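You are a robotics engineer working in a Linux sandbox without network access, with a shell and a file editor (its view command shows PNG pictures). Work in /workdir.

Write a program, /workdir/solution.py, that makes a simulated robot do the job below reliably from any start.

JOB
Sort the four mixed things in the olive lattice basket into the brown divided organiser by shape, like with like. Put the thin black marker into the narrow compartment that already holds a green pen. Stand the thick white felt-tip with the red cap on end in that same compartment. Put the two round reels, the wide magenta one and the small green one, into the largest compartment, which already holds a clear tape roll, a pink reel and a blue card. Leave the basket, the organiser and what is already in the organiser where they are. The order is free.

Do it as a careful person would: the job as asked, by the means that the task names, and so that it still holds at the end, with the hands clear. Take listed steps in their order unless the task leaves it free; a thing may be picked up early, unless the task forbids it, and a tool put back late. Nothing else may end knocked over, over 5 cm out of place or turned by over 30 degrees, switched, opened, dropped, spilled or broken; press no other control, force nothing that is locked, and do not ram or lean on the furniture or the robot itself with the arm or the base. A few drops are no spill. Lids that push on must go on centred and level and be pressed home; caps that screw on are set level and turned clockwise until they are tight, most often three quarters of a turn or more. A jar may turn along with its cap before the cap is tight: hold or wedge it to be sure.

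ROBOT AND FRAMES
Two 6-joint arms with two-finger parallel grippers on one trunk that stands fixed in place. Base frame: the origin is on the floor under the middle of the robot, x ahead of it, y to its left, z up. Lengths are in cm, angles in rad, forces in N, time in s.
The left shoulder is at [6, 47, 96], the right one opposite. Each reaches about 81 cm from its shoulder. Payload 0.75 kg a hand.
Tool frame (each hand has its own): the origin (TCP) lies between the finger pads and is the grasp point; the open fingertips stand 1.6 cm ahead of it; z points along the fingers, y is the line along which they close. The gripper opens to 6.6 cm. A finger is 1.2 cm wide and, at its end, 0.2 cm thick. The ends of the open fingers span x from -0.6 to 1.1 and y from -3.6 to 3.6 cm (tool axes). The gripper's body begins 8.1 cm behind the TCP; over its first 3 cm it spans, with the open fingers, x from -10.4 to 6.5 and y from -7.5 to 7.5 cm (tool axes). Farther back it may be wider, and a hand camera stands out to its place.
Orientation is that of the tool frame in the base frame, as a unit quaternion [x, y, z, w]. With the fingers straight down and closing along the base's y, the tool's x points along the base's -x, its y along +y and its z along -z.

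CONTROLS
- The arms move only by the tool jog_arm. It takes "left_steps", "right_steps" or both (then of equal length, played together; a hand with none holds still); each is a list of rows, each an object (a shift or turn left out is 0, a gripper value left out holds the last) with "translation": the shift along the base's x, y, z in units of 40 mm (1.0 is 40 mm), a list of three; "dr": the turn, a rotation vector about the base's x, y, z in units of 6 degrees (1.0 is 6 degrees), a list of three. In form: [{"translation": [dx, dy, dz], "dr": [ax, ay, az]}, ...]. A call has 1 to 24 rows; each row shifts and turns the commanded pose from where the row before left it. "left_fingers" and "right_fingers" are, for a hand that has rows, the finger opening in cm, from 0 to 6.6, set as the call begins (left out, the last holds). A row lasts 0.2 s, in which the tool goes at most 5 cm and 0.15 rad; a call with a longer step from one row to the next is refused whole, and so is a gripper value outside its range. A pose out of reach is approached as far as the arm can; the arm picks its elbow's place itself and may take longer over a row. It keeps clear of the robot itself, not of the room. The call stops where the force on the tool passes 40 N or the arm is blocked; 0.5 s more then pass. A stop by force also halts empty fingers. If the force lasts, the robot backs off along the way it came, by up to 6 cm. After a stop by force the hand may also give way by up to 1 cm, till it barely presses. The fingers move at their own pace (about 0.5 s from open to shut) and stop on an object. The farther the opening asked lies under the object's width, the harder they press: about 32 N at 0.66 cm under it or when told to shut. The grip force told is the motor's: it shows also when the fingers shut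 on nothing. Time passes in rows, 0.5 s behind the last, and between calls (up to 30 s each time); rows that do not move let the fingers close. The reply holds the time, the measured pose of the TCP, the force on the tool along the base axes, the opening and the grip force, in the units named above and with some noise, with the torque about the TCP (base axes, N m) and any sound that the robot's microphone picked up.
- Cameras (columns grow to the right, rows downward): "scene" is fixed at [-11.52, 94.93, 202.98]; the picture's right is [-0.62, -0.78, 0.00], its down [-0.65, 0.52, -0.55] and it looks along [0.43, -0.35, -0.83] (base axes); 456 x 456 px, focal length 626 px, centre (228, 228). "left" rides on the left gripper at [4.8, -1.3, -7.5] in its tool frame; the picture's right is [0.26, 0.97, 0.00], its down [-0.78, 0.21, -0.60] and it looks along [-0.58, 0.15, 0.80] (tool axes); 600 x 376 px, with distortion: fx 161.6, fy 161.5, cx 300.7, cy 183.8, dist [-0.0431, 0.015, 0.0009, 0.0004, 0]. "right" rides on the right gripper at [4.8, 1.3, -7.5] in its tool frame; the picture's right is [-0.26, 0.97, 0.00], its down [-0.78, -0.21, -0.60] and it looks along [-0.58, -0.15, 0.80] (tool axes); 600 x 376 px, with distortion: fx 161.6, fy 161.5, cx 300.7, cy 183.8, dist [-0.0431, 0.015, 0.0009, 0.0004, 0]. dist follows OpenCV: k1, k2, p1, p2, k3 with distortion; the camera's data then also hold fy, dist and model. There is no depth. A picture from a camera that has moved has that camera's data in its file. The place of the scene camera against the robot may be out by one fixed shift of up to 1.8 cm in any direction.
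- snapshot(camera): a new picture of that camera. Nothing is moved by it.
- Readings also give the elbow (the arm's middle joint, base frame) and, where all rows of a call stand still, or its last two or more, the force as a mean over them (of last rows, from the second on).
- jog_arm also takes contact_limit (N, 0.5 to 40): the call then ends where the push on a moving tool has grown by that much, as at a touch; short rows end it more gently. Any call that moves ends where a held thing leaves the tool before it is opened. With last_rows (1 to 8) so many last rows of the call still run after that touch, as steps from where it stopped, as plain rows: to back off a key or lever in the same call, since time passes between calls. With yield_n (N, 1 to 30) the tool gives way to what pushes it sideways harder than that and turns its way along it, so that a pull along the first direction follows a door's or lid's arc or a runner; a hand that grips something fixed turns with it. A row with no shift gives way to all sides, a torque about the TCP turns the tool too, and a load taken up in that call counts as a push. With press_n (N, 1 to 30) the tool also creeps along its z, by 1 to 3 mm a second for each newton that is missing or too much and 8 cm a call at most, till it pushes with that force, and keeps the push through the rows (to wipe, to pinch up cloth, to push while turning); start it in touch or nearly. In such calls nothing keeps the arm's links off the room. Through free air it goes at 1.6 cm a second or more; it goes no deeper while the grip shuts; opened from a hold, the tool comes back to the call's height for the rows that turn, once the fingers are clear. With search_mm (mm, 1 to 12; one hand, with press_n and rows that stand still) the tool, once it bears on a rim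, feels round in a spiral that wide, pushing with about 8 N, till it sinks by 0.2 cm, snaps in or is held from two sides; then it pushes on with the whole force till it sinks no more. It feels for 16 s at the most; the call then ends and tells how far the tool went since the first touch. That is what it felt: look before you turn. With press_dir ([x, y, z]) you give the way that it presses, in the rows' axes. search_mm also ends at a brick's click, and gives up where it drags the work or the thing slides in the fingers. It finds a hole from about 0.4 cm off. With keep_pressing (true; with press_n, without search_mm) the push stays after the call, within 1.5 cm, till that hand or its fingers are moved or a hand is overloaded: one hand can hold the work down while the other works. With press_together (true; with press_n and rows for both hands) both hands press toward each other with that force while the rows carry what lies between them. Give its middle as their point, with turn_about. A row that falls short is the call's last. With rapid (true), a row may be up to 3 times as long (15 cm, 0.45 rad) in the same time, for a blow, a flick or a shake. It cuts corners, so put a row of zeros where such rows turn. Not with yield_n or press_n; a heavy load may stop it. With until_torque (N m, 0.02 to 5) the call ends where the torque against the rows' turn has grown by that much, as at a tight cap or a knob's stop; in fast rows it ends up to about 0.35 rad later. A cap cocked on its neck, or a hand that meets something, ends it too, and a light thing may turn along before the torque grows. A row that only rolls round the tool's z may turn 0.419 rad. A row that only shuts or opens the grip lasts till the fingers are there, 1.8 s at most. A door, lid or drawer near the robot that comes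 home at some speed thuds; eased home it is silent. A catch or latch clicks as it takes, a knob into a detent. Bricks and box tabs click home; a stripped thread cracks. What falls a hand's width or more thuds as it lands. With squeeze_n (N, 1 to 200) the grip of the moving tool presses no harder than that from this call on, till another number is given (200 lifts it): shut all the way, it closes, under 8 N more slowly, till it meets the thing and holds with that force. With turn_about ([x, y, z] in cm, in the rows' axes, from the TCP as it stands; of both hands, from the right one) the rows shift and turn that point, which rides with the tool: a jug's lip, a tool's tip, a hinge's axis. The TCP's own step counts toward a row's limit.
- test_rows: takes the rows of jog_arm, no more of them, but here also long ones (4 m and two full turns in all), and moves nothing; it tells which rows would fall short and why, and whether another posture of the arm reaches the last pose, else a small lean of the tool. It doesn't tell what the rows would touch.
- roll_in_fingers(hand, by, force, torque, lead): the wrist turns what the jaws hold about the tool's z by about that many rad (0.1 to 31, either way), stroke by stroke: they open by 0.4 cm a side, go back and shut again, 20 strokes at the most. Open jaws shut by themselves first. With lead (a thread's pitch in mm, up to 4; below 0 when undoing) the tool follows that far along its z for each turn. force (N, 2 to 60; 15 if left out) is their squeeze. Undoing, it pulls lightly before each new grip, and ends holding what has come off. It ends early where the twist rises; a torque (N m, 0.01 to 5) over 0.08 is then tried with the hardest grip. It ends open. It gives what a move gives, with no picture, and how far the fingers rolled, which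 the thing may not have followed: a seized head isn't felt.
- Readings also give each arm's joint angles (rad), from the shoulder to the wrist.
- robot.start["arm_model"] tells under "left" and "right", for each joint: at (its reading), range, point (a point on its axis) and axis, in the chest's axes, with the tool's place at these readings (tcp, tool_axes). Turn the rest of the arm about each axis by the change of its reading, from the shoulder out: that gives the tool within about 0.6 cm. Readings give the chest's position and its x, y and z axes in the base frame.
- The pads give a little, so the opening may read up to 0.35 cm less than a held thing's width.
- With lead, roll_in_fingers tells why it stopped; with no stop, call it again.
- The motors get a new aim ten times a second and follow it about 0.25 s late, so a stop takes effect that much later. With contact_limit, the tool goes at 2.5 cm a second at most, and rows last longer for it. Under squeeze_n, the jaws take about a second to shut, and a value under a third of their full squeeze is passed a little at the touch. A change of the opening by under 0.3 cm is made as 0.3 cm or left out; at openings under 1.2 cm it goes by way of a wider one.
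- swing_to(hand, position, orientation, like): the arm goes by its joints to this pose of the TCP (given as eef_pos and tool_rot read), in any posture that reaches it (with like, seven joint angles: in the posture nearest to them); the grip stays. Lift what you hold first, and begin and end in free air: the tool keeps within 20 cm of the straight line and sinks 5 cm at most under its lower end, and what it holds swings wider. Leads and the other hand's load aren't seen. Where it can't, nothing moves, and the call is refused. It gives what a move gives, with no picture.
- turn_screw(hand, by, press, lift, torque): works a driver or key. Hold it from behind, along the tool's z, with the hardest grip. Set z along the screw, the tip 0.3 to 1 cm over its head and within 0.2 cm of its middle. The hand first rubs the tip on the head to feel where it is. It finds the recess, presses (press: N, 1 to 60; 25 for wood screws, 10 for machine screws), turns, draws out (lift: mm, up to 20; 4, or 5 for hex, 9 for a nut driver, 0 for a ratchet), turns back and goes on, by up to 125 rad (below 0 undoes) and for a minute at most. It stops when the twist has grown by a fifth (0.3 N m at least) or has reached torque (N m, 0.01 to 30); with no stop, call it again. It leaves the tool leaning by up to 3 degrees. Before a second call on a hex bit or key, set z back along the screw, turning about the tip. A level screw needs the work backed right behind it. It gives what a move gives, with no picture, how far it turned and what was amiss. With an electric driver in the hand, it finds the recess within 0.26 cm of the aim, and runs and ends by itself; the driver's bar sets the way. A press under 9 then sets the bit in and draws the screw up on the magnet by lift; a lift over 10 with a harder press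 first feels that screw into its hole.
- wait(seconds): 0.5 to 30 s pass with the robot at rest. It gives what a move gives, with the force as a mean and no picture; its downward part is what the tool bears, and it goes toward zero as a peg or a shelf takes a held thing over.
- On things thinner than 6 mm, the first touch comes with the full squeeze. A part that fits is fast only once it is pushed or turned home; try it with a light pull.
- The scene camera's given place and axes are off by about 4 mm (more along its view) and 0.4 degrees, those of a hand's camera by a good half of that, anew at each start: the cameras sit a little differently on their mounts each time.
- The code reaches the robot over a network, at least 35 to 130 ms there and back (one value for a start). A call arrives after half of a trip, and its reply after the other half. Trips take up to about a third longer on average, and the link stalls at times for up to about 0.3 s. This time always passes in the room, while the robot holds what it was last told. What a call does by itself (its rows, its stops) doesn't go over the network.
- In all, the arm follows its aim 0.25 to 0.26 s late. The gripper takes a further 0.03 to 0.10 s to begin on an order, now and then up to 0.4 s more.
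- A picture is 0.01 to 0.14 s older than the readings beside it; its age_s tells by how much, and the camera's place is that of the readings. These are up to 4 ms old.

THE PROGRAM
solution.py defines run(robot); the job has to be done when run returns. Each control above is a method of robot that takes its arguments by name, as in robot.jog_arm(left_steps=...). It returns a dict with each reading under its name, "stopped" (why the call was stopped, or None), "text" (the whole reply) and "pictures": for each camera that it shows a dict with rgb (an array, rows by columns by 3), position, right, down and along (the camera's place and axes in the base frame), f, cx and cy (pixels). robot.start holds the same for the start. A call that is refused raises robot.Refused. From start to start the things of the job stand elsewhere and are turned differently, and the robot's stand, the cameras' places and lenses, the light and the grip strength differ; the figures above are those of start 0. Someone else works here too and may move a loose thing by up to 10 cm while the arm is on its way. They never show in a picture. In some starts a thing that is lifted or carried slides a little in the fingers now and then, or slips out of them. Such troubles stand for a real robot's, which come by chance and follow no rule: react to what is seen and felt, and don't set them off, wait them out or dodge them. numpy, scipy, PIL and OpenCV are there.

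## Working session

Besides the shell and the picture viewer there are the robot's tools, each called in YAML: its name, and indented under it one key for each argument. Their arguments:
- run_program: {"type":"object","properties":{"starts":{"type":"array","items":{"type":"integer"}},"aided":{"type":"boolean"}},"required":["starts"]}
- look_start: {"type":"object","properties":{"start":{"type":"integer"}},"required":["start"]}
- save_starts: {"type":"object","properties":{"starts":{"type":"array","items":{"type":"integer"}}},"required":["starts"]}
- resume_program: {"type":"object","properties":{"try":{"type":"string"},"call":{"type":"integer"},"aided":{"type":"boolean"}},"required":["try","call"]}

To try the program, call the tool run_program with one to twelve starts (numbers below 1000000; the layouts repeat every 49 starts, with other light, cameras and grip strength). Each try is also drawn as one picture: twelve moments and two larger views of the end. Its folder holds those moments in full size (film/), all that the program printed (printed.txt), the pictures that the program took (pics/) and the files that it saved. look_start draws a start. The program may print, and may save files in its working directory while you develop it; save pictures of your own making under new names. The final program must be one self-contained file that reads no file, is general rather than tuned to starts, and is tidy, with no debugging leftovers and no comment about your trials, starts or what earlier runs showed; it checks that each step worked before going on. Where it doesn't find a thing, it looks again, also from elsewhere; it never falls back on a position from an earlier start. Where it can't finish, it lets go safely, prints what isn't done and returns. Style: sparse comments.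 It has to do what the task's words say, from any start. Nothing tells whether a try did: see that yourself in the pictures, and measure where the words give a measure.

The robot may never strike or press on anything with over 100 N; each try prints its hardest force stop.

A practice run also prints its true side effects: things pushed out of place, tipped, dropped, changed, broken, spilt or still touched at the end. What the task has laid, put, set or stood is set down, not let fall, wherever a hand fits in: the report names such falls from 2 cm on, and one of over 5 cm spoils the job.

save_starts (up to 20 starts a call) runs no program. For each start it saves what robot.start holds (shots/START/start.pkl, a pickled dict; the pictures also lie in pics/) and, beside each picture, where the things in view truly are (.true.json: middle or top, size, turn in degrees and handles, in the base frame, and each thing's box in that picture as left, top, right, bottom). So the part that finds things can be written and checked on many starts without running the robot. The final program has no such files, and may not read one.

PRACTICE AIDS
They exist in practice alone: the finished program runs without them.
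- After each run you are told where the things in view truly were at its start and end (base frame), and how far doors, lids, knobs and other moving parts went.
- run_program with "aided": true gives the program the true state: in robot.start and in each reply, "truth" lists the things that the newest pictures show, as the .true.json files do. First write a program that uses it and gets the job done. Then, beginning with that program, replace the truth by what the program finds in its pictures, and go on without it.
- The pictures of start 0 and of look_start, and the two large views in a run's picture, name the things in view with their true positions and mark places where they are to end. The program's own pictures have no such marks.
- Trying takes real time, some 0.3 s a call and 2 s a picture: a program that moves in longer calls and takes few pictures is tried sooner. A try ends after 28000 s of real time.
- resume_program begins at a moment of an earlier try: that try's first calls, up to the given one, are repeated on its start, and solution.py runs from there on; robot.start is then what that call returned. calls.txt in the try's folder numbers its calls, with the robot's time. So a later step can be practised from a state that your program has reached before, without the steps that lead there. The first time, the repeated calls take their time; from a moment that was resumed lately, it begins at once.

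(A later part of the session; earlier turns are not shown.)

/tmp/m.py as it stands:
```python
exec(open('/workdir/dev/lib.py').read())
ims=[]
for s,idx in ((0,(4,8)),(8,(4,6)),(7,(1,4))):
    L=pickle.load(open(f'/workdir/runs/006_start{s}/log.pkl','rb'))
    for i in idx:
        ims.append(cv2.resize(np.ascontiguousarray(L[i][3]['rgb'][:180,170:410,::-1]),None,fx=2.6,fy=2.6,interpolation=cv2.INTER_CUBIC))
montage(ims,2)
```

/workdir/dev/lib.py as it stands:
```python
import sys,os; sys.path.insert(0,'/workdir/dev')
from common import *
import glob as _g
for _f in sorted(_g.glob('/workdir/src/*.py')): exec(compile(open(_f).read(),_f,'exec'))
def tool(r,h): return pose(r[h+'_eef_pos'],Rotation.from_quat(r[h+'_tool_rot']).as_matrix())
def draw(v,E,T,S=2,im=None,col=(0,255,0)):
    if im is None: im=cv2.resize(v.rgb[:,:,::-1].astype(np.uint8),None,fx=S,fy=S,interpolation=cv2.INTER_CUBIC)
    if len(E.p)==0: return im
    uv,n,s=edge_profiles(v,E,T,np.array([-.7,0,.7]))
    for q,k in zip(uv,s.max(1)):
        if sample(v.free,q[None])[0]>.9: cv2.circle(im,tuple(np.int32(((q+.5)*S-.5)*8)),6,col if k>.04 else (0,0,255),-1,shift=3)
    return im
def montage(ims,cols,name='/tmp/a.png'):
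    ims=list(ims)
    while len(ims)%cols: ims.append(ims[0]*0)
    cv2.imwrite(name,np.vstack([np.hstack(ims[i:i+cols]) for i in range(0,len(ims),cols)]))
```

run_program:
  starts: [381,382,383,384,386,387,390,391,345,363,368,371]
  aided: false

```text
start 381: the program ran to its end; ended at 353 s after 216 calls; force stops 0; side effects: none; picture: runs/029_start381/film.png
truly, at the start (base frame, cm): black marker middle [67.9, -53.7, 76.8], turned -135.0 degrees; organiser pen slot top [40.7, -82.8, 76.6], turned 94.0 degrees; marker pen middle [65.1, -50.9, 77.2], turned -135.0 degrees; magenta ribbon reel middle [58.9, -49.7, 77.1], turned -135.0 degrees; green thread reel middle [61.9, -44.9, 77.3], turned -135.0 degrees; craft stick middle [32.8, -68.4, 80.6], turned 91.0 degrees; craft stick middle [31.6, -68.6, 80.7], turned 91.0 degrees; craft stick middle [30.4, -68.6, 80.6], turned 90.0 degrees; narrow tape roll middle [40.4, -69.6, 80.6], turned -176.0 degrees; pink ribbon reel middle [40.4, -69.7, 80.2], turned -176.0 degrees; half stick middle [30.2, -75.4, 81.5], turned 90.0 degrees; long stick offcut middle [33.2, -76.4, 81.5], turned 91.0 degrees; stick stub middle [31.2, -76.5, 81.2], turned 90.0 degrees; half stick middle [32.2, -76.8, 81.0], turned 91.0 degrees; brown desk organiser middle [36.9, -75.0, 79.3], turned 94.0 degrees; blue card sheet middle [36.9, -77.3, 80.9], its own corners [[38.3, -79.8, 76.6], [38.4, -74.8, 76.6], [35.5, -74.7, 85.1], [35.7, -79.7, 85.2]], 43% lying open
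truly, at the end (base frame, cm): black marker middle [41.7, -83.2, 80.4], turned 2.0 degrees; organiser pen slot top [40.7, -82.7, 76.6], turned 94.0 degrees; marker pen middle [44.3, -83.3, 83.3], turned 9.0 degrees; magenta ribbon reel middle [41.6, -74.5, 77.4], turned 145.0 degrees; green thread reel middle [40.4, -74.2, 79.2], turned -165.0 degrees; craft stick middle [30.4, -68.6, 80.6], turned 90.0 degrees; craft stick middle [31.6, -68.6, 80.7], turned 91.0 degrees; craft stick middle [32.8, -68.4, 80.6], turned 91.0 degrees; narrow tape roll middle [40.4, -69.6, 80.6], turned -176.0 degrees; half stick middle [30.2, -75.4, 81.5], turned 90.0 degrees; pink ribbon reel middle [40.4, -69.7, 80.2], turned -176.0 degrees; long stick offcut middle [33.2, -76.4, 81.5], turned 91.0 degrees; stick stub middle [31.2, -76.5, 81.2], turned 90.0 degrees; half stick middle [32.2, -76.8, 81.0], turned 91.0 degrees; cardboard offcut middle [30.1, -79.6, 81.9], turned -180.0 degrees; blue card sheet middle [36.9, -77.3, 80.9], its own corners [[38.3, -79.8, 76.6], [38.4, -74.8, 76.6], [35.5, -74.7, 85.1], [35.7, -79.7, 85.2]], 43% lying open

start 382: the program ran to its end; ended at 422 s after 248 calls; force stops 0; side effects: none; picture: runs/029_start382/film.png
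truly, at the start (base frame, cm): black marker middle [46.7, 75.0, 76.8], turned -45.0 degrees; organiser pen slot top [58.4, 38.5, 76.6], turned -9.0 degrees; marker pen middle [43.8, 72.1, 77.2], turned -45.0 degrees; magenta ribbon reel middle [42.6, 65.9, 77.1], turned -45.0 degrees; organiser big compartment top [68.3, 36.5, 76.6], turned -9.0 degrees; green thread reel middle [37.8, 68.9, 77.3], turned -45.0 degrees; green pen middle [58.9, 36.9, 80.3], turned -102.0 degrees; pink ribbon middle [62.2, 37.1, 82.6], its own corners [[59.2, 42.2, 82.6], [58.7, 41.8, 82.6], [65.2, 32.1, 82.6], [65.7, 32.4, 82.6]], 100% lying open; stick stub middle [61.1, 45.5, 81.2], turned 171.0 degrees; stick stub middle [61.2, 46.5, 81.3], turned 168.0 degrees; stick stub middle [61.5, 47.4, 81.2], turned 166.0 degrees
truly, at the end (base frame, cm): black marker middle [58.5, 37.8, 80.3], turned 136.0 degrees; organiser pen slot top [58.4, 38.5, 76.6], turned -9.0 degrees; marker pen middle [56.9, 35.0, 83.3], turned -115.0 degrees; magenta ribbon reel middle [67.3, 36.3, 77.8], turned 64.0 degrees; organiser big compartment top [68.3, 36.5, 76.6], turned -9.0 degrees; green thread reel middle [67.8, 36.1, 79.7], turned 7.0 degrees; olive lattice basket middle [42.1, 70.4, 78.3], turned -45.0 degrees; stick stub middle [60.5, 45.7, 81.4], turned 168.0 degrees; stick stub middle [60.7, 46.6, 81.4], turned 168.0 degrees; stick stub middle [60.8, 47.6, 81.4], turned 168.0 degrees; stick stub middle [60.8, 45.6, 81.3], turned 168.0 degrees; stick stub middle [61.2, 46.5, 81.3], turned 168.0 degrees; stick stub middle [61.1, 45.5, 81.2], turned 171.0 degrees; stick stub middle [61.5, 47.4, 81.2], turned 166.0 degrees

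start 383: the program ran to its end; ended at 400 s after 255 calls; force stops 0; side effects: magenta ribbon reel was let fall 3 cm into its place; picture: runs/029_start383/film.png
truly, at the start (base frame, cm): black marker middle [46.7, 75.0, 76.8], turned -45.0 degrees; organiser pen slot top [63.2, 43.9, 76.6], turned 97.0 degrees; marker pen middle [43.8, 72.1, 77.2], turned -45.0 degrees; magenta ribbon reel middle [42.6, 65.9, 77.1], turned -45.0 degrees; organiser big compartment top [62.4, 54.0, 76.6], turned 97.0 degrees; green thread reel middle [37.8, 68.9, 77.3], turned -45.0 degrees; cardboard offcut middle [52.5, 46.5, 81.9], turned -177.0 degrees; stick stub middle [53.9, 44.4, 81.2], turned -87.0 degrees; half stick middle [52.4, 50.7, 81.5], turned 93.0 degrees; stick stub middle [54.8, 44.4, 81.3], turned -86.0 degrees; stick stub middle [53.4, 49.7, 81.2], turned 93.0 degrees; half stick middle [54.4, 49.4, 81.0], turned 93.0 degrees; long stick offcut middle [55.4, 49.9, 81.5], turned 94.0 degrees; craft stick middle [52.3, 57.6, 80.6], turned 93.0 degrees; craft stick middle [53.5, 57.6, 80.7], turned 94.0 degrees; blue card sheet middle [59.2, 49.2, 80.9], its own corners [[60.7, 46.8, 76.6], [60.5, 51.8, 76.6], [57.7, 51.7, 85.2], [58.1, 46.7, 85.2]], 43% lying open
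truly, at the end (base frame, cm): black marker middle [64.3, 43.3, 80.4], turned -175.0 degrees; organiser pen slot top [63.2, 43.9, 76.6], turned 97.0 degrees; marker pen middle [67.0, 43.4, 83.3], turned -2.0 degrees; magenta ribbon reel middle [63.2, 52.9, 77.4], turned 137.0 degrees; organiser big compartment top [62.4, 54.0, 76.6], turned 97.0 degrees; green thread reel middle [64.2, 53.7, 79.2], turned -21.0 degrees; half stick middle [52.4, 50.7, 81.5], turned 93.0 degrees; cardboard offcut middle [52.5, 46.5, 81.9], turned -177.0 degrees; half stick middle [53.3, 50.6, 81.4], turned 93.0 degrees; half stick middle [53.4, 50.1, 81.3], turned 93.0 degrees; stick stub middle [53.4, 49.7, 81.2], turned 93.0 degrees; craft stick middle [52.3, 57.6, 80.6], turned 93.0 degrees; half stick middle [54.4, 50.2, 81.3], turned 94.0 degrees; half stick middle [54.4, 49.4, 81.0], turned 93.0 degrees; craft stick middle [53.5, 57.6, 80.7], turned 94.0 degrees; stick stub middle [53.9, 43.7, 81.4], turned -86.0 degrees

start 384: the program ran to its end; ended at 389 s after 250 calls; force stops 0; side effects: none; picture: runs/029_start384/film.png
truly, at the start (base frame, cm): black marker middle [46.7, 75.0, 76.8], turned -45.0 degrees; organiser pen slot top [57.5, 44.1, 76.6], turned 3.0 degrees; marker pen middle [43.8, 72.1, 77.2], turned -45.0 degrees; magenta ribbon reel middle [42.6, 65.9, 77.1], turned -45.0 degrees; organiser big compartment top [67.6, 44.2, 76.6], turned 3.0 degrees; green thread reel middle [37.8, 68.9, 77.3], turned -45.0 degrees; green pen middle [58.4, 42.6, 80.3], turned -90.0 degrees; pink ribbon middle [61.5, 43.5, 82.6], its own corners [[57.5, 47.8, 82.6], [57.1, 47.4, 82.6], [65.6, 39.2, 82.6], [66.0, 39.7, 82.6]], 100%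 lying open
truly, at the end (base frame, cm): black marker middle [57.2, 43.9, 79.8], turned 114.0 degrees; organiser pen slot top [57.5, 44.1, 76.6], turned 3.0 degrees; marker pen middle [56.4, 40.4, 83.3], turned -113.0 degrees; magenta ribbon reel middle [66.6, 43.6, 77.4], turned 69.0 degrees; organiser big compartment top [67.6, 44.2, 76.6], turned 3.0 degrees; green thread reel middle [67.0, 42.8, 79.2], turned 55.0 degrees; olive lattice basket middle [42.2, 70.1, 78.3], turned -44.0 degrees; stick stub middle [58.0, 53.5, 81.4], turned 180.0 degrees; stick stub middle [58.0, 52.5, 81.4], turned 180.0 degrees; stick stub middle [58.0, 51.5, 81.4], turned 180.0 degrees; stick stub middle [58.3, 53.5, 81.3], turned -180.0 degrees; stick stub middle [58.3, 51.5, 81.3], turned 180.0 degrees; stick stub middle [58.6, 52.5, 81.3], turned 180.0 degrees; stick stub middle [58.6, 53.4, 81.2], turned 179.0 degrees; stick stub middle [58.7, 51.5, 81.2], turned -177.0 degrees; cardboard offcut middle [60.9, 54.7, 81.9], turned 89.0 degrees

start 386: the program ran to its end; ended at 363 s after 231 calls; force stops 0; side effects: none; picture: runs/029_start386/film.png
truly, at the start (base frame, cm): black marker middle [67.9, -53.7, 76.8], turned -135.0 degrees; organiser pen slot top [35.5, -70.6, 76.6], turned -66.0 degrees; marker pen middle [65.1, -50.9, 77.2], turned -135.0 degrees; magenta ribbon reel middle [58.9, -49.7, 77.1], turned -135.0 degrees; organiser big compartment top [39.1, -80.1, 76.6], turned -66.0 degrees; green thread reel middle [61.9, -44.9, 77.3], turned -135.0 degrees; stick stub middle [44.6, -68.4, 81.2], turned 109.0 degrees; stick stub middle [43.7, -68.7, 81.3], turned 111.0 degrees; stick stub middle [42.8, -69.1, 81.2],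 turned 114.0 degrees; cardboard offcut middle [46.5, -70.1, 81.9], turned 20.0 degrees; olive lattice basket middle [63.7, -49.5, 78.3], turned -135.0 degrees; green pen middle [34.3, -72.0, 80.3], turned -159.0 degrees; pink ribbon middle [36.3, -74.6, 82.6], its own corners [[38.9, -69.3, 82.6], [38.4, -69.1, 82.6], [33.7, -79.9, 82.6], [34.3, -80.1, 82.6]], 100% lying open; half stick middle [45.5, -73.4, 81.0], turned -70.0 degrees; stick stub middle [46.5, -73.4, 81.2], turned -71.0 degrees; long stick offcut middle [44.7, -74.1, 81.5], turned -70.0 degrees
truly, at the end (base frame, cm): black marker middle [34.8, -71.1, 80.2], turned -109.0 degrees; marker pen middle [31.9, -71.5, 83.4], turned -159.0 degrees; magenta ribbon reel middle [37.7, -78.8, 77.4], turned 168.0 degrees; organiser big compartment top [39.1, -80.1, 76.6], turned -67.0 degrees; green thread reel middle [37.6, -78.7, 79.2], turned -155.0 degrees; green pen middle [34.4, -72.1, 80.3], turned -159.0 degrees; pink ribbon middle [36.3, -74.6, 82.6], its own corners [[38.9, -69.3, 82.6], [38.4, -69.1, 82.6], [33.7, -79.9, 82.6], [34.3, -80.1, 82.6]], 100% lying open; stick stub middle [42.8, -69.1, 81.2], turned 114.0 degrees; stick stub middle [43.7, -68.7, 81.3], turned 111.0 degrees; stick stub middle [44.6, -68.4, 81.2], turned 109.0 degrees; cardboard offcut middle [46.5, -70.1, 81.9], turned 20.0 degrees; blue card sheet middle [40.9, -74.5, 80.9], its own corners [[38.7, -72.6, 76.6], [40.4, -77.3, 76.6], [42.9, -76.5, 85.2], [41.1, -71.8, 85.3]], 41% lying open; long stick offcut middle [44.7, -74.1, 81.5], turned -70.0 degrees; half stick middle [45.5, -73.4, 81.0], turned -70.0 degrees; long stick offcut middle [45.0, -74.9, 81.7], turned -70.0 degrees; half stick middle [45.8, -74.1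, 81.3], turned -70.0 degrees
Note: the green reel seems to have been moved.

start 387: the program ran to its end; ended at 404 s after 275 calls; force stops 0; side effects: none; picture: runs/029_start387/film.png
truly, at the start (base frame, cm): black marker middle [67.9, -53.7, 76.8], turned -135.0 degrees; marker pen middle [65.1, -50.9, 77.2], turned -135.0 degrees; magenta ribbon reel middle [58.9, -49.7, 77.1], turned -135.0 degrees; organiser big compartment top [51.2, -76.8, 76.6], turned -17.0 degrees; green thread reel middle [61.9, -44.9, 77.3], turned -135.0 degrees; cardboard offcut middle [48.5, -64.6, 81.9], turned 69.0 degrees; stick stub middle [46.0, -65.0, 81.2], turned 158.0 degrees; stick stub middle [45.7, -65.9, 81.3], turned 160.0 degrees; stick stub middle [45.4, -66.8, 81.2], turned 163.0 degrees; half stick middle [52.4, -66.3, 81.5], turned -21.0 degrees; stick stub middle [51.0, -66.8, 81.2], turned -21.0 degrees; half stick middle [50.3, -67.6, 81.0], turned -21.0 degrees; long stick offcut middle [50.4, -68.7, 81.5], turned -21.0 degrees; long stick offcut middle [51.1, -69.0, 81.7], turned -21.0 degrees; olive lattice basket middle [63.7, -49.5, 78.3], turned -135.0 degrees; blue card sheet middle [48.2, -71.8, 80.9], its own corners [[45.3, -72.2, 76.6], [50.0, -74.1, 76.6], [51.1, -71.5, 85.2], [46.3, -69.9, 85.3]], 41% lying open
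truly, at the end (base frame, cm): black marker middle [41.7, -74.1, 80.3], turned -56.0 degrees; marker pen middle [39.7, -76.6, 83.3], turned -116.0 degrees; magenta ribbon reel middle [49.4, -77.1, 77.4], turned -171.0 degrees; organiser big compartment top [51.2, -76.8, 76.6], turned -17.0 degrees; green thread reel middle [49.4, -76.9, 79.2], turned -109.0 degrees; stick stub middle [46.0, -65.0, 81.2], turned 158.0 degrees; stick stub middle [45.7, -65.9, 81.3], turned 160.0 degrees; stick stub middle [45.4, -66.8, 81.2], turned 163.0 degrees; cardboard offcut middle [48.5, -64.6, 81.9], turned 69.0 degrees; stick stub middle [51.0, -66.8, 81.2], turned -21.0 degrees; half stick middle [50.3, -67.6, 81.0], turned -21.0 degrees; pink ribbon middle [45.0, -75.4, 82.6], its own corners [[43.2, -69.8, 82.6], [42.6, -70.0, 82.6], [46.8, -81.0, 82.6], [47.3, -80.8, 82.6]], 100% lying open; long stick offcut middle [50.4, -68.7, 81.5], turned -21.0 degrees; green pen middle [42.0, -75.1, 80.3], turned -110.0 degrees; half stick middle [52.4, -66.3, 81.5], turned -21.0 degrees; long stick offcut middle [51.1, -69.0, 81.7], turned -21.0 degrees

start 390: the program ran to its end; ended at 422 s after 275 calls; force stops 0; side effects: none; picture: runs/029_start390/film.png
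truly, at the start (base frame, cm): black marker middle [46.7, 75.0, 76.8], turned -45.0 degrees; organiser pen slot top [52.4, 52.4, 76.6], turned -48.0 degrees; marker pen middle [43.8, 72.1, 77.2], turned -45.0 degrees; magenta ribbon reel middle [42.6, 65.9, 77.1], turned -45.0 degrees; green thread reel middle [37.8, 68.9, 77.3], turned -45.0 degrees; pink ribbon middle [54.5, 49.0, 82.6], its own corners [[55.3, 54.8, 82.6], [54.7, 54.8, 82.6], [53.7, 43.1, 82.6], [54.3, 43.1, 82.6]], 100% lying open; green pen middle [51.8, 50.8, 80.3], turned -141.0 degrees; blue card sheet middle [58.8, 50.4, 80.9], its own corners [[56.1, 51.6, 76.6], [59.2, 47.6, 76.6], [61.4, 49.2, 85.2], [58.1, 53.0, 85.3]], 39% lying open; narrow tape roll middle [60.7, 42.2, 80.6], turned 42.0 degrees; pink ribbon reel middle [60.7, 42.3, 80.2], turned 42.0 degrees; long stick offcut middle [62.3, 52.0, 81.5], turned -51.0 degrees; olive lattice basket middle [42.4, 70.7, 78.3], turned -45.0 degrees; brown desk organiser middle [60.1, 48.6, 79.3], turned -48.0 degrees
truly, at the end (base frame, cm): black marker middle [52.7, 52.1, 80.4], turned -72.0 degrees; organiser pen slot top [52.4, 52.4, 76.6], turned -48.0 degrees; marker pen middle [49.1, 50.9, 83.4], turned -154.0 degrees; magenta ribbon reel middle [57.4, 44.9, 77.4], turned 16.0 degrees; organiser big compartment top [58.8, 44.6, 76.6], turned -48.0 degrees; green thread reel middle [58.6, 44.8, 79.2], turned 118.0 degrees; green pen middle [51.8, 50.8, 80.3], turned -141.0 degrees; pink ribbon middle [54.5, 49.0, 82.6], its own corners [[55.3, 54.8, 82.6], [54.7, 54.8, 82.6], [53.7, 43.1, 82.6], [54.3, 43.1, 82.6]], 100% lying open; olive lattice basket middle [41.9, 70.4, 78.3], turned -45.0 degrees; stick stub middle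 [58.9, 56.2, 81.2], turned 132.0 degrees; blue card sheet middle [58.8, 50.4, 80.9], its own corners [[56.1, 51.6, 76.6], [59.2, 47.6, 76.6], [61.3, 49.2, 85.2], [58.1, 53.0, 85.3]], 38% lying open; stick stub middle [59.6, 56.9, 81.3], turned 129.0 degrees; stick stub middle [60.4, 57.4, 81.2], turned 128.0 degrees; long stick offcut middle [62.3, 52.0, 81.5], turned -51.0 degrees; long stick offcut middle [62.8, 51.4, 81.7], turned -51.0 degrees; cardboard offcut middle [62.7, 56.5, 81.9], turned 38.0 degrees

start 391: the program ran to its end; ended at 397 s after 250 calls; force stops 0; side effects: none; picture: runs/029_start391/film.png
truly, at the start (base frame, cm): black marker middle [67.9, -53.7, 76.8], turned -135.0 degrees; marker pen middle [65.1, -50.9, 77.2], turned -135.0 degrees; magenta ribbon reel middle [58.9, -49.7, 77.1], turned -135.0 degrees; organiser big compartment top [38.8, -73.0, 76.6], turned 27.0 degrees; green thread reel middle [61.9, -44.9, 77.3], turned -135.0 degrees; craft stick middle [38.6, -62.2, 80.6], turned 24.0 degrees; craft stick middle [39.3, -63.2, 80.6], turned 24.0 degrees; craft stick middle [39.1, -63.3, 80.7], turned 24.0 degrees; craft stick middle [39.7, -64.4, 80.6], turned 24.0 degrees; half stick middle [32.2, -64.7, 81.5], turned 24.0 degrees; half stick middle [32.5, -65.6, 81.4], turned 24.0 degrees; half stick middle [32.0, -65.8, 81.3], turned 23.0 degrees; stick stub middle [31.6, -66.0, 81.2], turned 23.0 degrees; long stick offcut middle [33.2, -67.5, 81.7], turned 24.0 degrees; half stick middle [32.4, -66.7, 81.3], turned 24.0 degrees; cardboard offcut middle [28.3, -66.2, 81.9], turned 113.0 degrees
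truly, at the end (base frame, cm): black marker middle [29.1, -76.2, 79.3], turned -41.0 degrees; organiser pen slot top [29.5, -77.3, 76.6], turned 27.0 degrees; marker pen middle [30.2, -81.0, 83.3], turned -62.0 degrees; magenta ribbon reel middle [36.9, -75.1, 77.4], turned -121.0 degrees; organiser big compartment top [38.7, -73.1, 76.6], turned 27.0 degrees; green thread reel middle [36.9, -74.5, 79.2], turned -48.0 degrees; half stick middle [32.2, -64.7, 81.5], turned 23.0 degrees; cardboard offcut middle [28.3, -66.2, 81.9], turned 113.0 degrees; stick stub middle [31.6, -66.0, 81.2], turned 23.0 degrees; long stick offcut middle [33.2, -67.5, 81.7], turned 24.0 degrees; craft stick middle [38.6, -62.2, 80.6], turned 24.0 degrees; half stick middle [31.7, -67.1, 81.0], turned 24.0 degrees; long stick offcut middle [32.5, -67.8, 81.5], turned 24.0 degrees; stick stub middle [26.8, -68.3, 81.2], turned -157.0 degrees; craft stick middle [39.0, -63.3, 80.6], turned 24.0 degrees; craft stick middle [39.3, -63.3, 80.6], turned 24.0 degrees

start 345: the program ran to its end; ended at 766 s after 335 calls; force stops 0; side effects: none; picture: runs/029_start345/film.png
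truly, at the start (base frame, cm): black marker middle [51.0, 15.0, 76.8], turned -90.0 degrees; organiser pen slot top [50.1, -16.8, 76.6], turned 107.0 degrees; marker pen middle [47.0, 15.0, 77.2], turned -90.0 degrees; magenta ribbon reel middle [41.7, 11.5, 77.1], turned -90.0 degrees; organiser big compartment top [47.5, -7.0, 76.6], turned 107.0 degrees; green thread reel middle [40.5, 17.0, 77.3], turned -90.0 degrees; half stick middle [38.2, -12.0, 81.5], turned 103.0 degrees; craft stick middle [36.9, -5.3, 80.6], turned 103.0 degrees; half stick middle [39.2, -11.9, 81.4], turned 103.0 degrees; half stick middle [39.3, -12.4, 81.3], turned 103.0 degrees; cardboard offcut middle [39.0, -16.2, 81.9], turned -167.0 degrees; craft stick middle [38.1, -5.0, 80.7], turned 104.0 degrees; craft stick middle [38.0, -4.8, 80.6], turned 104.0 degrees; craft stick middle [38.0, -4.5, 80.6], turned 103.0 degrees; stick stub middle [39.4, -12.9, 81.2], turned 103.0 degrees; long stick offcut middle [41.1, -11.5, 81.7], turned 104.0 degrees
truly, at the end (base frame, cm): black marker middle [39.0, 4.3, 76.5], turned 7.0 degrees; organiser pen slot top [47.3, -14.6, 76.6], turned 97.0 degrees; marker pen middle [51.0, -14.6, 83.3], turned 14.0 degrees; magenta ribbon reel middle [47.6, -5.7, 77.4], turned 79.0 degrees; organiser big compartment top [46.4, -4.5, 76.6], turned 97.0 degrees; green thread reel middle [47.6, -5.1, 79.2], turned 140.0 degrees; purple tape piece middle [41.8, -70.3, 76.4], turned -92.0 degrees; tape board middle [45.0, -69.0, 76.1], turned -90.0 degrees; purple tape piece middle [42.0, -72.9, 76.4], turned -83.0 degrees
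Note: the basket seems to have been moved.
Note: there is no safe grip on the black marker.
Note: there is no safe grip on the black marker.
Note: there is no safe grip on the black marker.
Note: there is no safe grip on the black marker.
Note: there is no safe grip on the black marker.
Note: there is no safe grip on the black marker.
Note: there is no safe grip on the black marker.
Note: there is no safe grip on the black marker.
Not done: the black marker is not in its place.

start 363: the program ran to its end; ended at 754 s after 336 calls; force stops 0; side effects: none; picture: runs/029_start363/film.png
truly, at the start (base frame, cm): black marker middle [51.0, 15.0, 76.8], turned -90.0 degrees; organiser pen slot top [46.4, -8.0, 76.6], turned -120.0 degrees; marker pen middle [47.0, 15.0, 77.2], turned -90.0 degrees; magenta ribbon reel middle [41.7, 11.5, 77.1], turned -90.0 degrees; organiser big compartment top [41.0, -16.5, 76.6], turned -120.0 degrees; green thread reel middle [40.5, 17.0, 77.3], turned -90.0 degrees; pink ribbon middle [43.8, -11.0, 82.6], its own corners [[49.5, -9.9, 82.6], [49.4, -9.4, 82.6], [38.0, -12.1, 82.6], [38.1, -12.6, 82.6]], 100% lying open; narrow tape roll middle [39.3, -19.0, 80.6], turned -30.0 degrees; pink ribbon reel middle [39.3, -19.0, 80.2], turned -30.0 degrees; blue card sheet middle [46.5, -14.6, 80.9], its own corners [[46.8, -11.7, 76.6], [43.9, -15.9, 76.6], [46.1, -17.5, 85.2], [48.7, -13.2, 85.3]], 40% lying open; green pen middle [44.7, -7.8, 80.3], turned 147.0 degrees; long stick offcut middle [48.7, -18.1, 81.7], turned -123.0 degrees; long stick offcut middle [49.1, -17.5, 81.5], turned -123.0 degrees; brown desk organiser middle [45.2, -16.5, 79.3], turned -120.0 degrees; craft stick middle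 [44.9, -24.2, 80.6], turned -123.0 degrees; craft stick middle [44.8, -24.5, 80.6], turned -123.0 degrees
truly, at the end (base frame, cm): black marker middle [45.6, -7.1, 80.1], turned -20.0 degrees; organiser pen slot top [46.5, -7.8, 76.6], turned -120.0 degrees; marker pen middle [44.2, -4.9, 83.3], turned -58.0 degrees; magenta ribbon reel middle [41.4, -14.2, 77.4], turned 124.0 degrees; organiser big compartment top [41.1, -16.3, 76.6], turned -120.0 degrees; green thread reel middle [41.9, -15.0, 79.2], turned 119.0 degrees; purple tape piece middle [41.9, -65.1, 76.4], turned -95.0 degrees; purple tape piece middle [42.1, -67.7, 76.4], turned -86.0 degrees; purple tape piece middle [41.8, -70.3, 76.4], turned -92.0 degrees; tape board middle [45.0, -69.0, 76.1], turned -90.0 degrees; narrow tape roll middle [39.4, -18.9, 80.6], turned -30.0 degrees

start 368: the program ran to its end; ended at 682 s after 353 calls; force stops 0; side effects: none; picture: runs/029_start368/film.png
truly, at the start (base frame, cm): black marker middle [51.0, 10.0, 76.8], turned -90.0 degrees; organiser pen slot top [47.3, -13.7, 76.6], turned -178.0 degrees; marker pen middle [47.0, 10.0, 77.2], turned -90.0 degrees; magenta ribbon reel middle [41.7, 6.5, 77.1], turned -90.0 degrees; organiser big compartment top [37.2, -13.6, 76.6], turned -178.0 degrees; green thread reel middle [40.5, 12.0, 77.3], turned -90.0 degrees; olive lattice basket middle [45.0, 10.0, 78.3], turned -90.0 degrees; craft stick middle [31.9, -21.1, 80.6], turned 179.0 degrees; craft stick middle [32.2, -21.1, 80.6], turned 179.0 degrees; craft stick middle [32.5, -21.1, 80.6], turned 179.0 degrees; craft stick middle [32.8, -21.1, 80.6], turned 179.0 degrees; narrow tape roll middle [34.2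, -13.6, 80.6], turned -88.0 degrees; craft stick middle [31.8, -22.2, 80.6], turned 178.0 degrees; craft stick middle [32.0, -22.2, 80.6], turned 179.0 degrees; craft stick middle [32.3, -22.3, 80.6], turned 179.0 degrees; craft stick middle [32.6, -22.3, 80.6], turned 179.0 degrees
truly, at the end (base frame, cm): black marker middle [48.0, -12.4, 80.5], turned -93.0 degrees; marker pen middle [47.9, -9.9, 83.3], turned -90.0 degrees; magenta ribbon reel middle [38.6, -12.9, 77.4], turned 5.0 degrees; green thread reel middle [39.0, -13.0, 79.2], turned 47.0 degrees; purple tape piece middle [41.9, -70.1, 76.4], turned -95.0 degrees; craft stick middle [32.0, -23.5, 80.6], turned 178.0 degrees; craft stick middle [32.2, -23.5, 80.6], turned 179.0 degrees; craft stick middle [32.5, -23.5, 80.6], turned 179.0 degrees; craft stick middle [32.8, -23.5, 80.6], turned 179.0 degrees; purple tape piece middle [42.1, -72.7, 76.4], turned -86.0 degrees; half stick middle [39.7, -23.9, 81.5], turned 179.0 degrees; craft stick middle [32.6, -22.3, 80.6], turned 179.0 degrees; craft stick middle [32.9, -22.3, 80.7], turned 179.0 degrees; cardboard offcut middle [43.8, -24.2, 81.9], turned -92.0 degrees; stick stub middle [40.8, -23.0, 81.2], turned 178.0 degrees; craft stick middle [32.8, -21.1, 80.6], turned 179.0 degrees

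start 371: the program ran to its end; ended at 500 s after 280 calls; force stops 0; side effects: none; picture: runs/029_start371/film.png
truly, at the start (base frame, cm): black marker middle [51.0, 15.0, 76.8], turned -90.0 degrees; organiser pen slot top [38.6, -2.8, 76.6], turned -86.0 degrees; marker pen middle [47.0, 15.0, 77.2], turned -90.0 degrees; magenta ribbon reel middle [41.7, 11.5, 77.1], turned -90.0 degrees; organiser big compartment top [38.9, -12.9, 76.6], turned -86.0 degrees; green thread reel middle [40.5, 17.0, 77.3], turned -90.0 degrees; olive lattice basket middle [45.0, 15.0, 78.3], turned -90.0 degrees; pink ribbon middle [38.1, -6.8, 82.6], its own corners [[42.4, -2.7, 82.6], [41.9, -2.3, 82.6], [33.9, -10.9, 82.6], [34.3, -11.3, 82.6]], 100% lying open; green pen middle [37.1, -3.6, 80.3], turned -179.0 degrees; narrow tape roll middle [38.9, -15.9, 80.6], turned 4.0 degrees; blue card sheet middle [42.4, -8.3, 80.9], its own corners [[41.1, -5.7, 76.6], [41.0, -10.7, 76.6], [43.7, -10.8, 85.2], [43.5, -5.8, 85.3]], 31% lying open; pink ribbon reel middle [38.9, -15.9, 80.2], turned 4.0 degrees; long stick offcut middle [46.2, -10.0, 81.7], turned -89.0 degrees; long stick offcut middle [46.2, -9.2, 81.5], turned -90.0 degrees; stick stub middle [46.1, -3.2, 81.4], turned 91.0 degrees; stick stub middle [46.1, -3.8, 81.2], turned 94.0 degrees
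truly, at the end (base frame, cm): black marker middle [38.5, -3.1, 80.3], turned 61.0 degrees; organiser pen slot top [38.6, -2.8, 76.6], turned -86.0 degrees; marker pen middle [34.9, -1.7, 83.3], turned 145.0 degrees; magenta ribbon reel middle [38.1, -11.2, 77.4], turned 176.0 degrees; organiser big compartment top [38.9, -12.9, 76.6], turned -86.0 degrees; green thread reel middle [41.3, -12.9, 78.9], turned -128.0 degrees; purple tape piece middle [41.9, -65.1, 76.4], turned -95.0 degrees; purple tape piece middle [42.1, -67.7, 76.4], turned -86.0 degrees; purple tape piece middle [41.8, -70.3, 76.4], turned -92.0 degrees; tape board middle [45.0, -69.0, 76.1], turned -90.0 degrees
```

View /workdir/runs/029_start345/film.png

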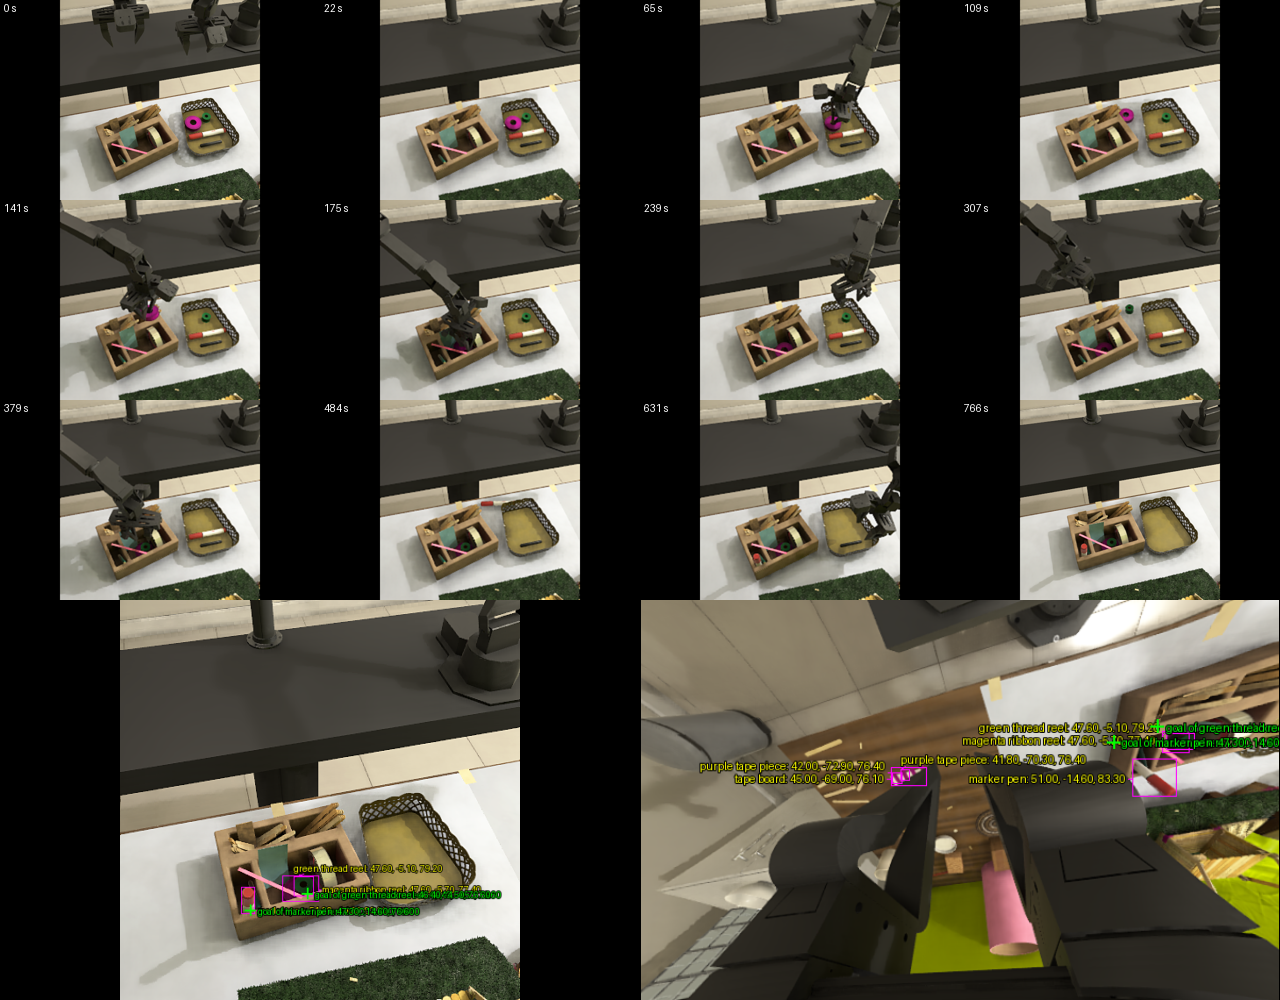

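```bash
cd /workdir && md5sum solution.py && ls runs/029_start345 runs/029_start345/film && ls runs/029_start345/pics | wc -l && head -c 1500 runs/029_start345/calls.txt; cat dev/m.py; cat dev/replay.py | head -60
```

```text
b9a1b1fdfaace3443c14c43b309c502b  solution.py
runs/029_start345:
calls.txt
film
film.png
pics
printed.txt
solution.py

runs/029_start345/film:
00_0s.png
01_22s.png
02_65s.png
03_109s.png
04_141s.png
05_175s.png
06_239s.png
07_307s.png
08_379s.png
09_484s.png
10_631s.png
11_766s.png
130
1 1.7 s snapshot
2 7.1 s swing_to
3 12.1 s jog_arm
4 13.0 s swing_to
5 16.2 s jog_arm
6 16.4 s snapshot
7 22.0 s jog_arm
8 23.3 s jog_arm
9 28.7 s jog_arm
10 28.9 s snapshot
11 30.5 s jog_arm
12 30.6 s snapshot
13 53.9 s jog_arm
14 55.7 s jog_arm
15 57.0 s jog_arm
16 57.1 s snapshot
17 59.4 s jog_arm
18 60.6 s jog_arm
19 60.8 s snapshot
20 62.3 s jog_arm
21 63.8 s jog_arm
22 65.0 s jog_arm
23 66.8 s jog_arm
24 69.3 s jog_arm
25 69.4 s snapshot
26 76.6 s jog_arm
27 76.7 s snapshot
28 78.7 s jog_arm
29 80.1 s jog_arm
30 81.4 s jog_arm
31 84.1 s jog_arm
32 85.3 s jog_arm
33 86.5 s jog_arm
34 86.7 s snapshot
35 88.6 s jog_arm
36 91.8 s jog_arm
37 93.7 s jog_arm
38 93.8 s snapshot
39 108.8 s jog_arm
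40 110.4 s jog_arm
41 115.9 s jog_arm
42 118.5 s jog_arm
43 120.4 s jog_arm
44 120.5 s snapshot
45 122.5 s jog_arm
46 123.7 s jog_arm
47 123.9 s snapshot
48 125.5 s jog_arm
49 126.7 s jog_arm
50 128.2 s jog_arm
51 129.4 s jog_arm
52 130.6 s jog_arm
53 132.5 s jog_arm
54 134.7 s jog_arm
55 134.8 s snapshot
56 141.3 s jog_arm
57 146.0 s jog_arm
58 146.1 s snapshot
59 147.6 s jog_arm
60 148.9 s jog_arm
61 150.3 s jog_arm
62 150.4 s snapshot
63 152.1 s jog_arm
64 153.3 s jog_arm
65 154.6 s jog_arm
66 155.8 s jog_arm
67 157.1 s jog_arm
68 158.3 s jog_arm
69 159.5 s jog_arm
70 160.9 s jog_arm
71 161.0 s snapshot
72 162.5 s jog_arm
73 163.8 s jog_arm
74 165.0 s jog_arm
75 166.2 s jog_arm
76 167.5 s jog_arm
77 168.7 s jog_arm
78 168.9 s snapshot
79 170.4 s jog_arm
80 171.6 s jog_arm
81 172.9 simport sys,cv2,numpy as np,glob
d=glob.glob('/workdir/runs/%s*'%sys.argv[1])[0]
ims=[cv2.imread('%s/v%03d.jpg'%(d,int(n))) for n in sys.argv[2:]]
ims=[cv2.resize(i,(752,752)) if i.shape[0]==i.shape[1] else i[:,224:976] for i in ims]
for i,n in zip(ims,sys.argv[2:]): cv2.putText(i,n,(5,25),0,.9,(255,255,255),2)
cols=2 if len(ims)<=4 else 3
while len(ims)%cols: ims.append(ims[0]*0)
im=np.vstack([np.hstack(ims[i:i+cols]) for i in range(0,len(ims),cols)])
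if im.shape[1]>1600: im=cv2.resize(im,None,fx=1600/im.shape[1],fy=1600/im.shape[1],interpolation=cv2.INTER_AREA)
cv2.imwrite('/tmp/a.png',im)
# view_at(run, n): the job as of the last saved state, and view n of that run
exec(open('/workdir/dev/lib.py').read())
import glob,re,json,pickle,time
from PIL import Image
np.set_printoptions(precision=2,suppress=True,linewidth=170)
_O=Organiser();Organiser.__init__=lambda s:s.__dict__.update(_O.__dict__)
def picture(d,stem):
    p=json.load(open(f'{d}/pics/{stem}.json')); p['rgb']=np.array(Image.open(f'{d}/pics/{stem}.png').convert('RGB')); return p
class Fake:
    class Refused(Exception): pass
    def snapshot(s,camera): return {'pictures':{camera:s.pic}}
def view_at(run,n):
    d=glob.glob('/workdir/runs/'+run)[0]; L=open(d+'/debug.txt').read().split('\n')
    i=next(k for k,l in enumerate(L) if f' VIEW {n} ' in l); name=L[i].split()[4]
    c=[l.split()[1] for l in L[:i] if ' STATE ' in l]
    s=pickle.load(open(f'{d}/state_{c[-1]}.pkl','rb'))
    stems=sorted(os.path.basename(f)[:-4] for f in glob.glob(d+'/pics/*.png') if not os.path.basename(f).startswith('000'))
    rb=Fake(); rb.start=dict(load(int(d.split('start')[-1])%49)); rb.start['pictures']=dict(rb.start['pictures'],scene=picture(d,'000_scene'))
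    job=Job(rb); r=job.room
    for it,p in zip(r.items,s['poses']): it.pose=p
    r.belief.cov,r.scene.place,r.clutter,r.top=s['cov'],s['scene'],np.float64(s['clutter']),np.float64(s['top'])
    for a,x in zip(r.arms,s['arms']): a.__dict__.update(x); a.held=None; a.width=6.6; a.mount_fits=[0]*9
    job.placed={t for t in r.things if t.name in s['done']}
    rb.pic=picture(d,stems[n-1]); assert stems[n-1].endswith(name),(stems[n-1],name)
    owner=r.scene if name=='scene' else r.arms[name=='right']
    if name!='scene':
        owner.read_tool=View(rb.pic).given_place@inv(owner.given_mount); owner.joints=owner.solve(owner.read_tool)
    return job,r.view(owner),L[i:]
def job_at(run,c):
    d=glob.glob('/workdir/runs/'+run)[0]; s=pickle.load(open(f'{d}/state_c{c}.pkl','rb'))
    rb=Fake(); rb.start=dict(load(int(d.split('start')[-1])%49)); rb.start['pictures']=dict(rb.start['pictures'],scene=picture(d,'000_scene'))
    job=Job(rb); r=job.room
    for it,p in zip(r.items,s['poses']): it.pose=p
    r.belief.cov,r.scene.place,r.clutter,r.top=s['cov'],s['scene'],np.float64(s['clutter']),np.float64(s['top'])
    for a,x in zip(r.arms,s['arms']):
        a.__dict__.update(x); a.held=next((t for t in r.things if t.name==x['held']),None)
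    job.placed={t for t in r.things if t.name in s['done']}
    for l in open(d+'/forces.txt'):
        l=l.split()
        if int(l[0])<=c:
            a=r.arms[l[1]=='right']; a.joints=np.delete(np.array(l[2:9],float),2)*a.mirror
    return job
```

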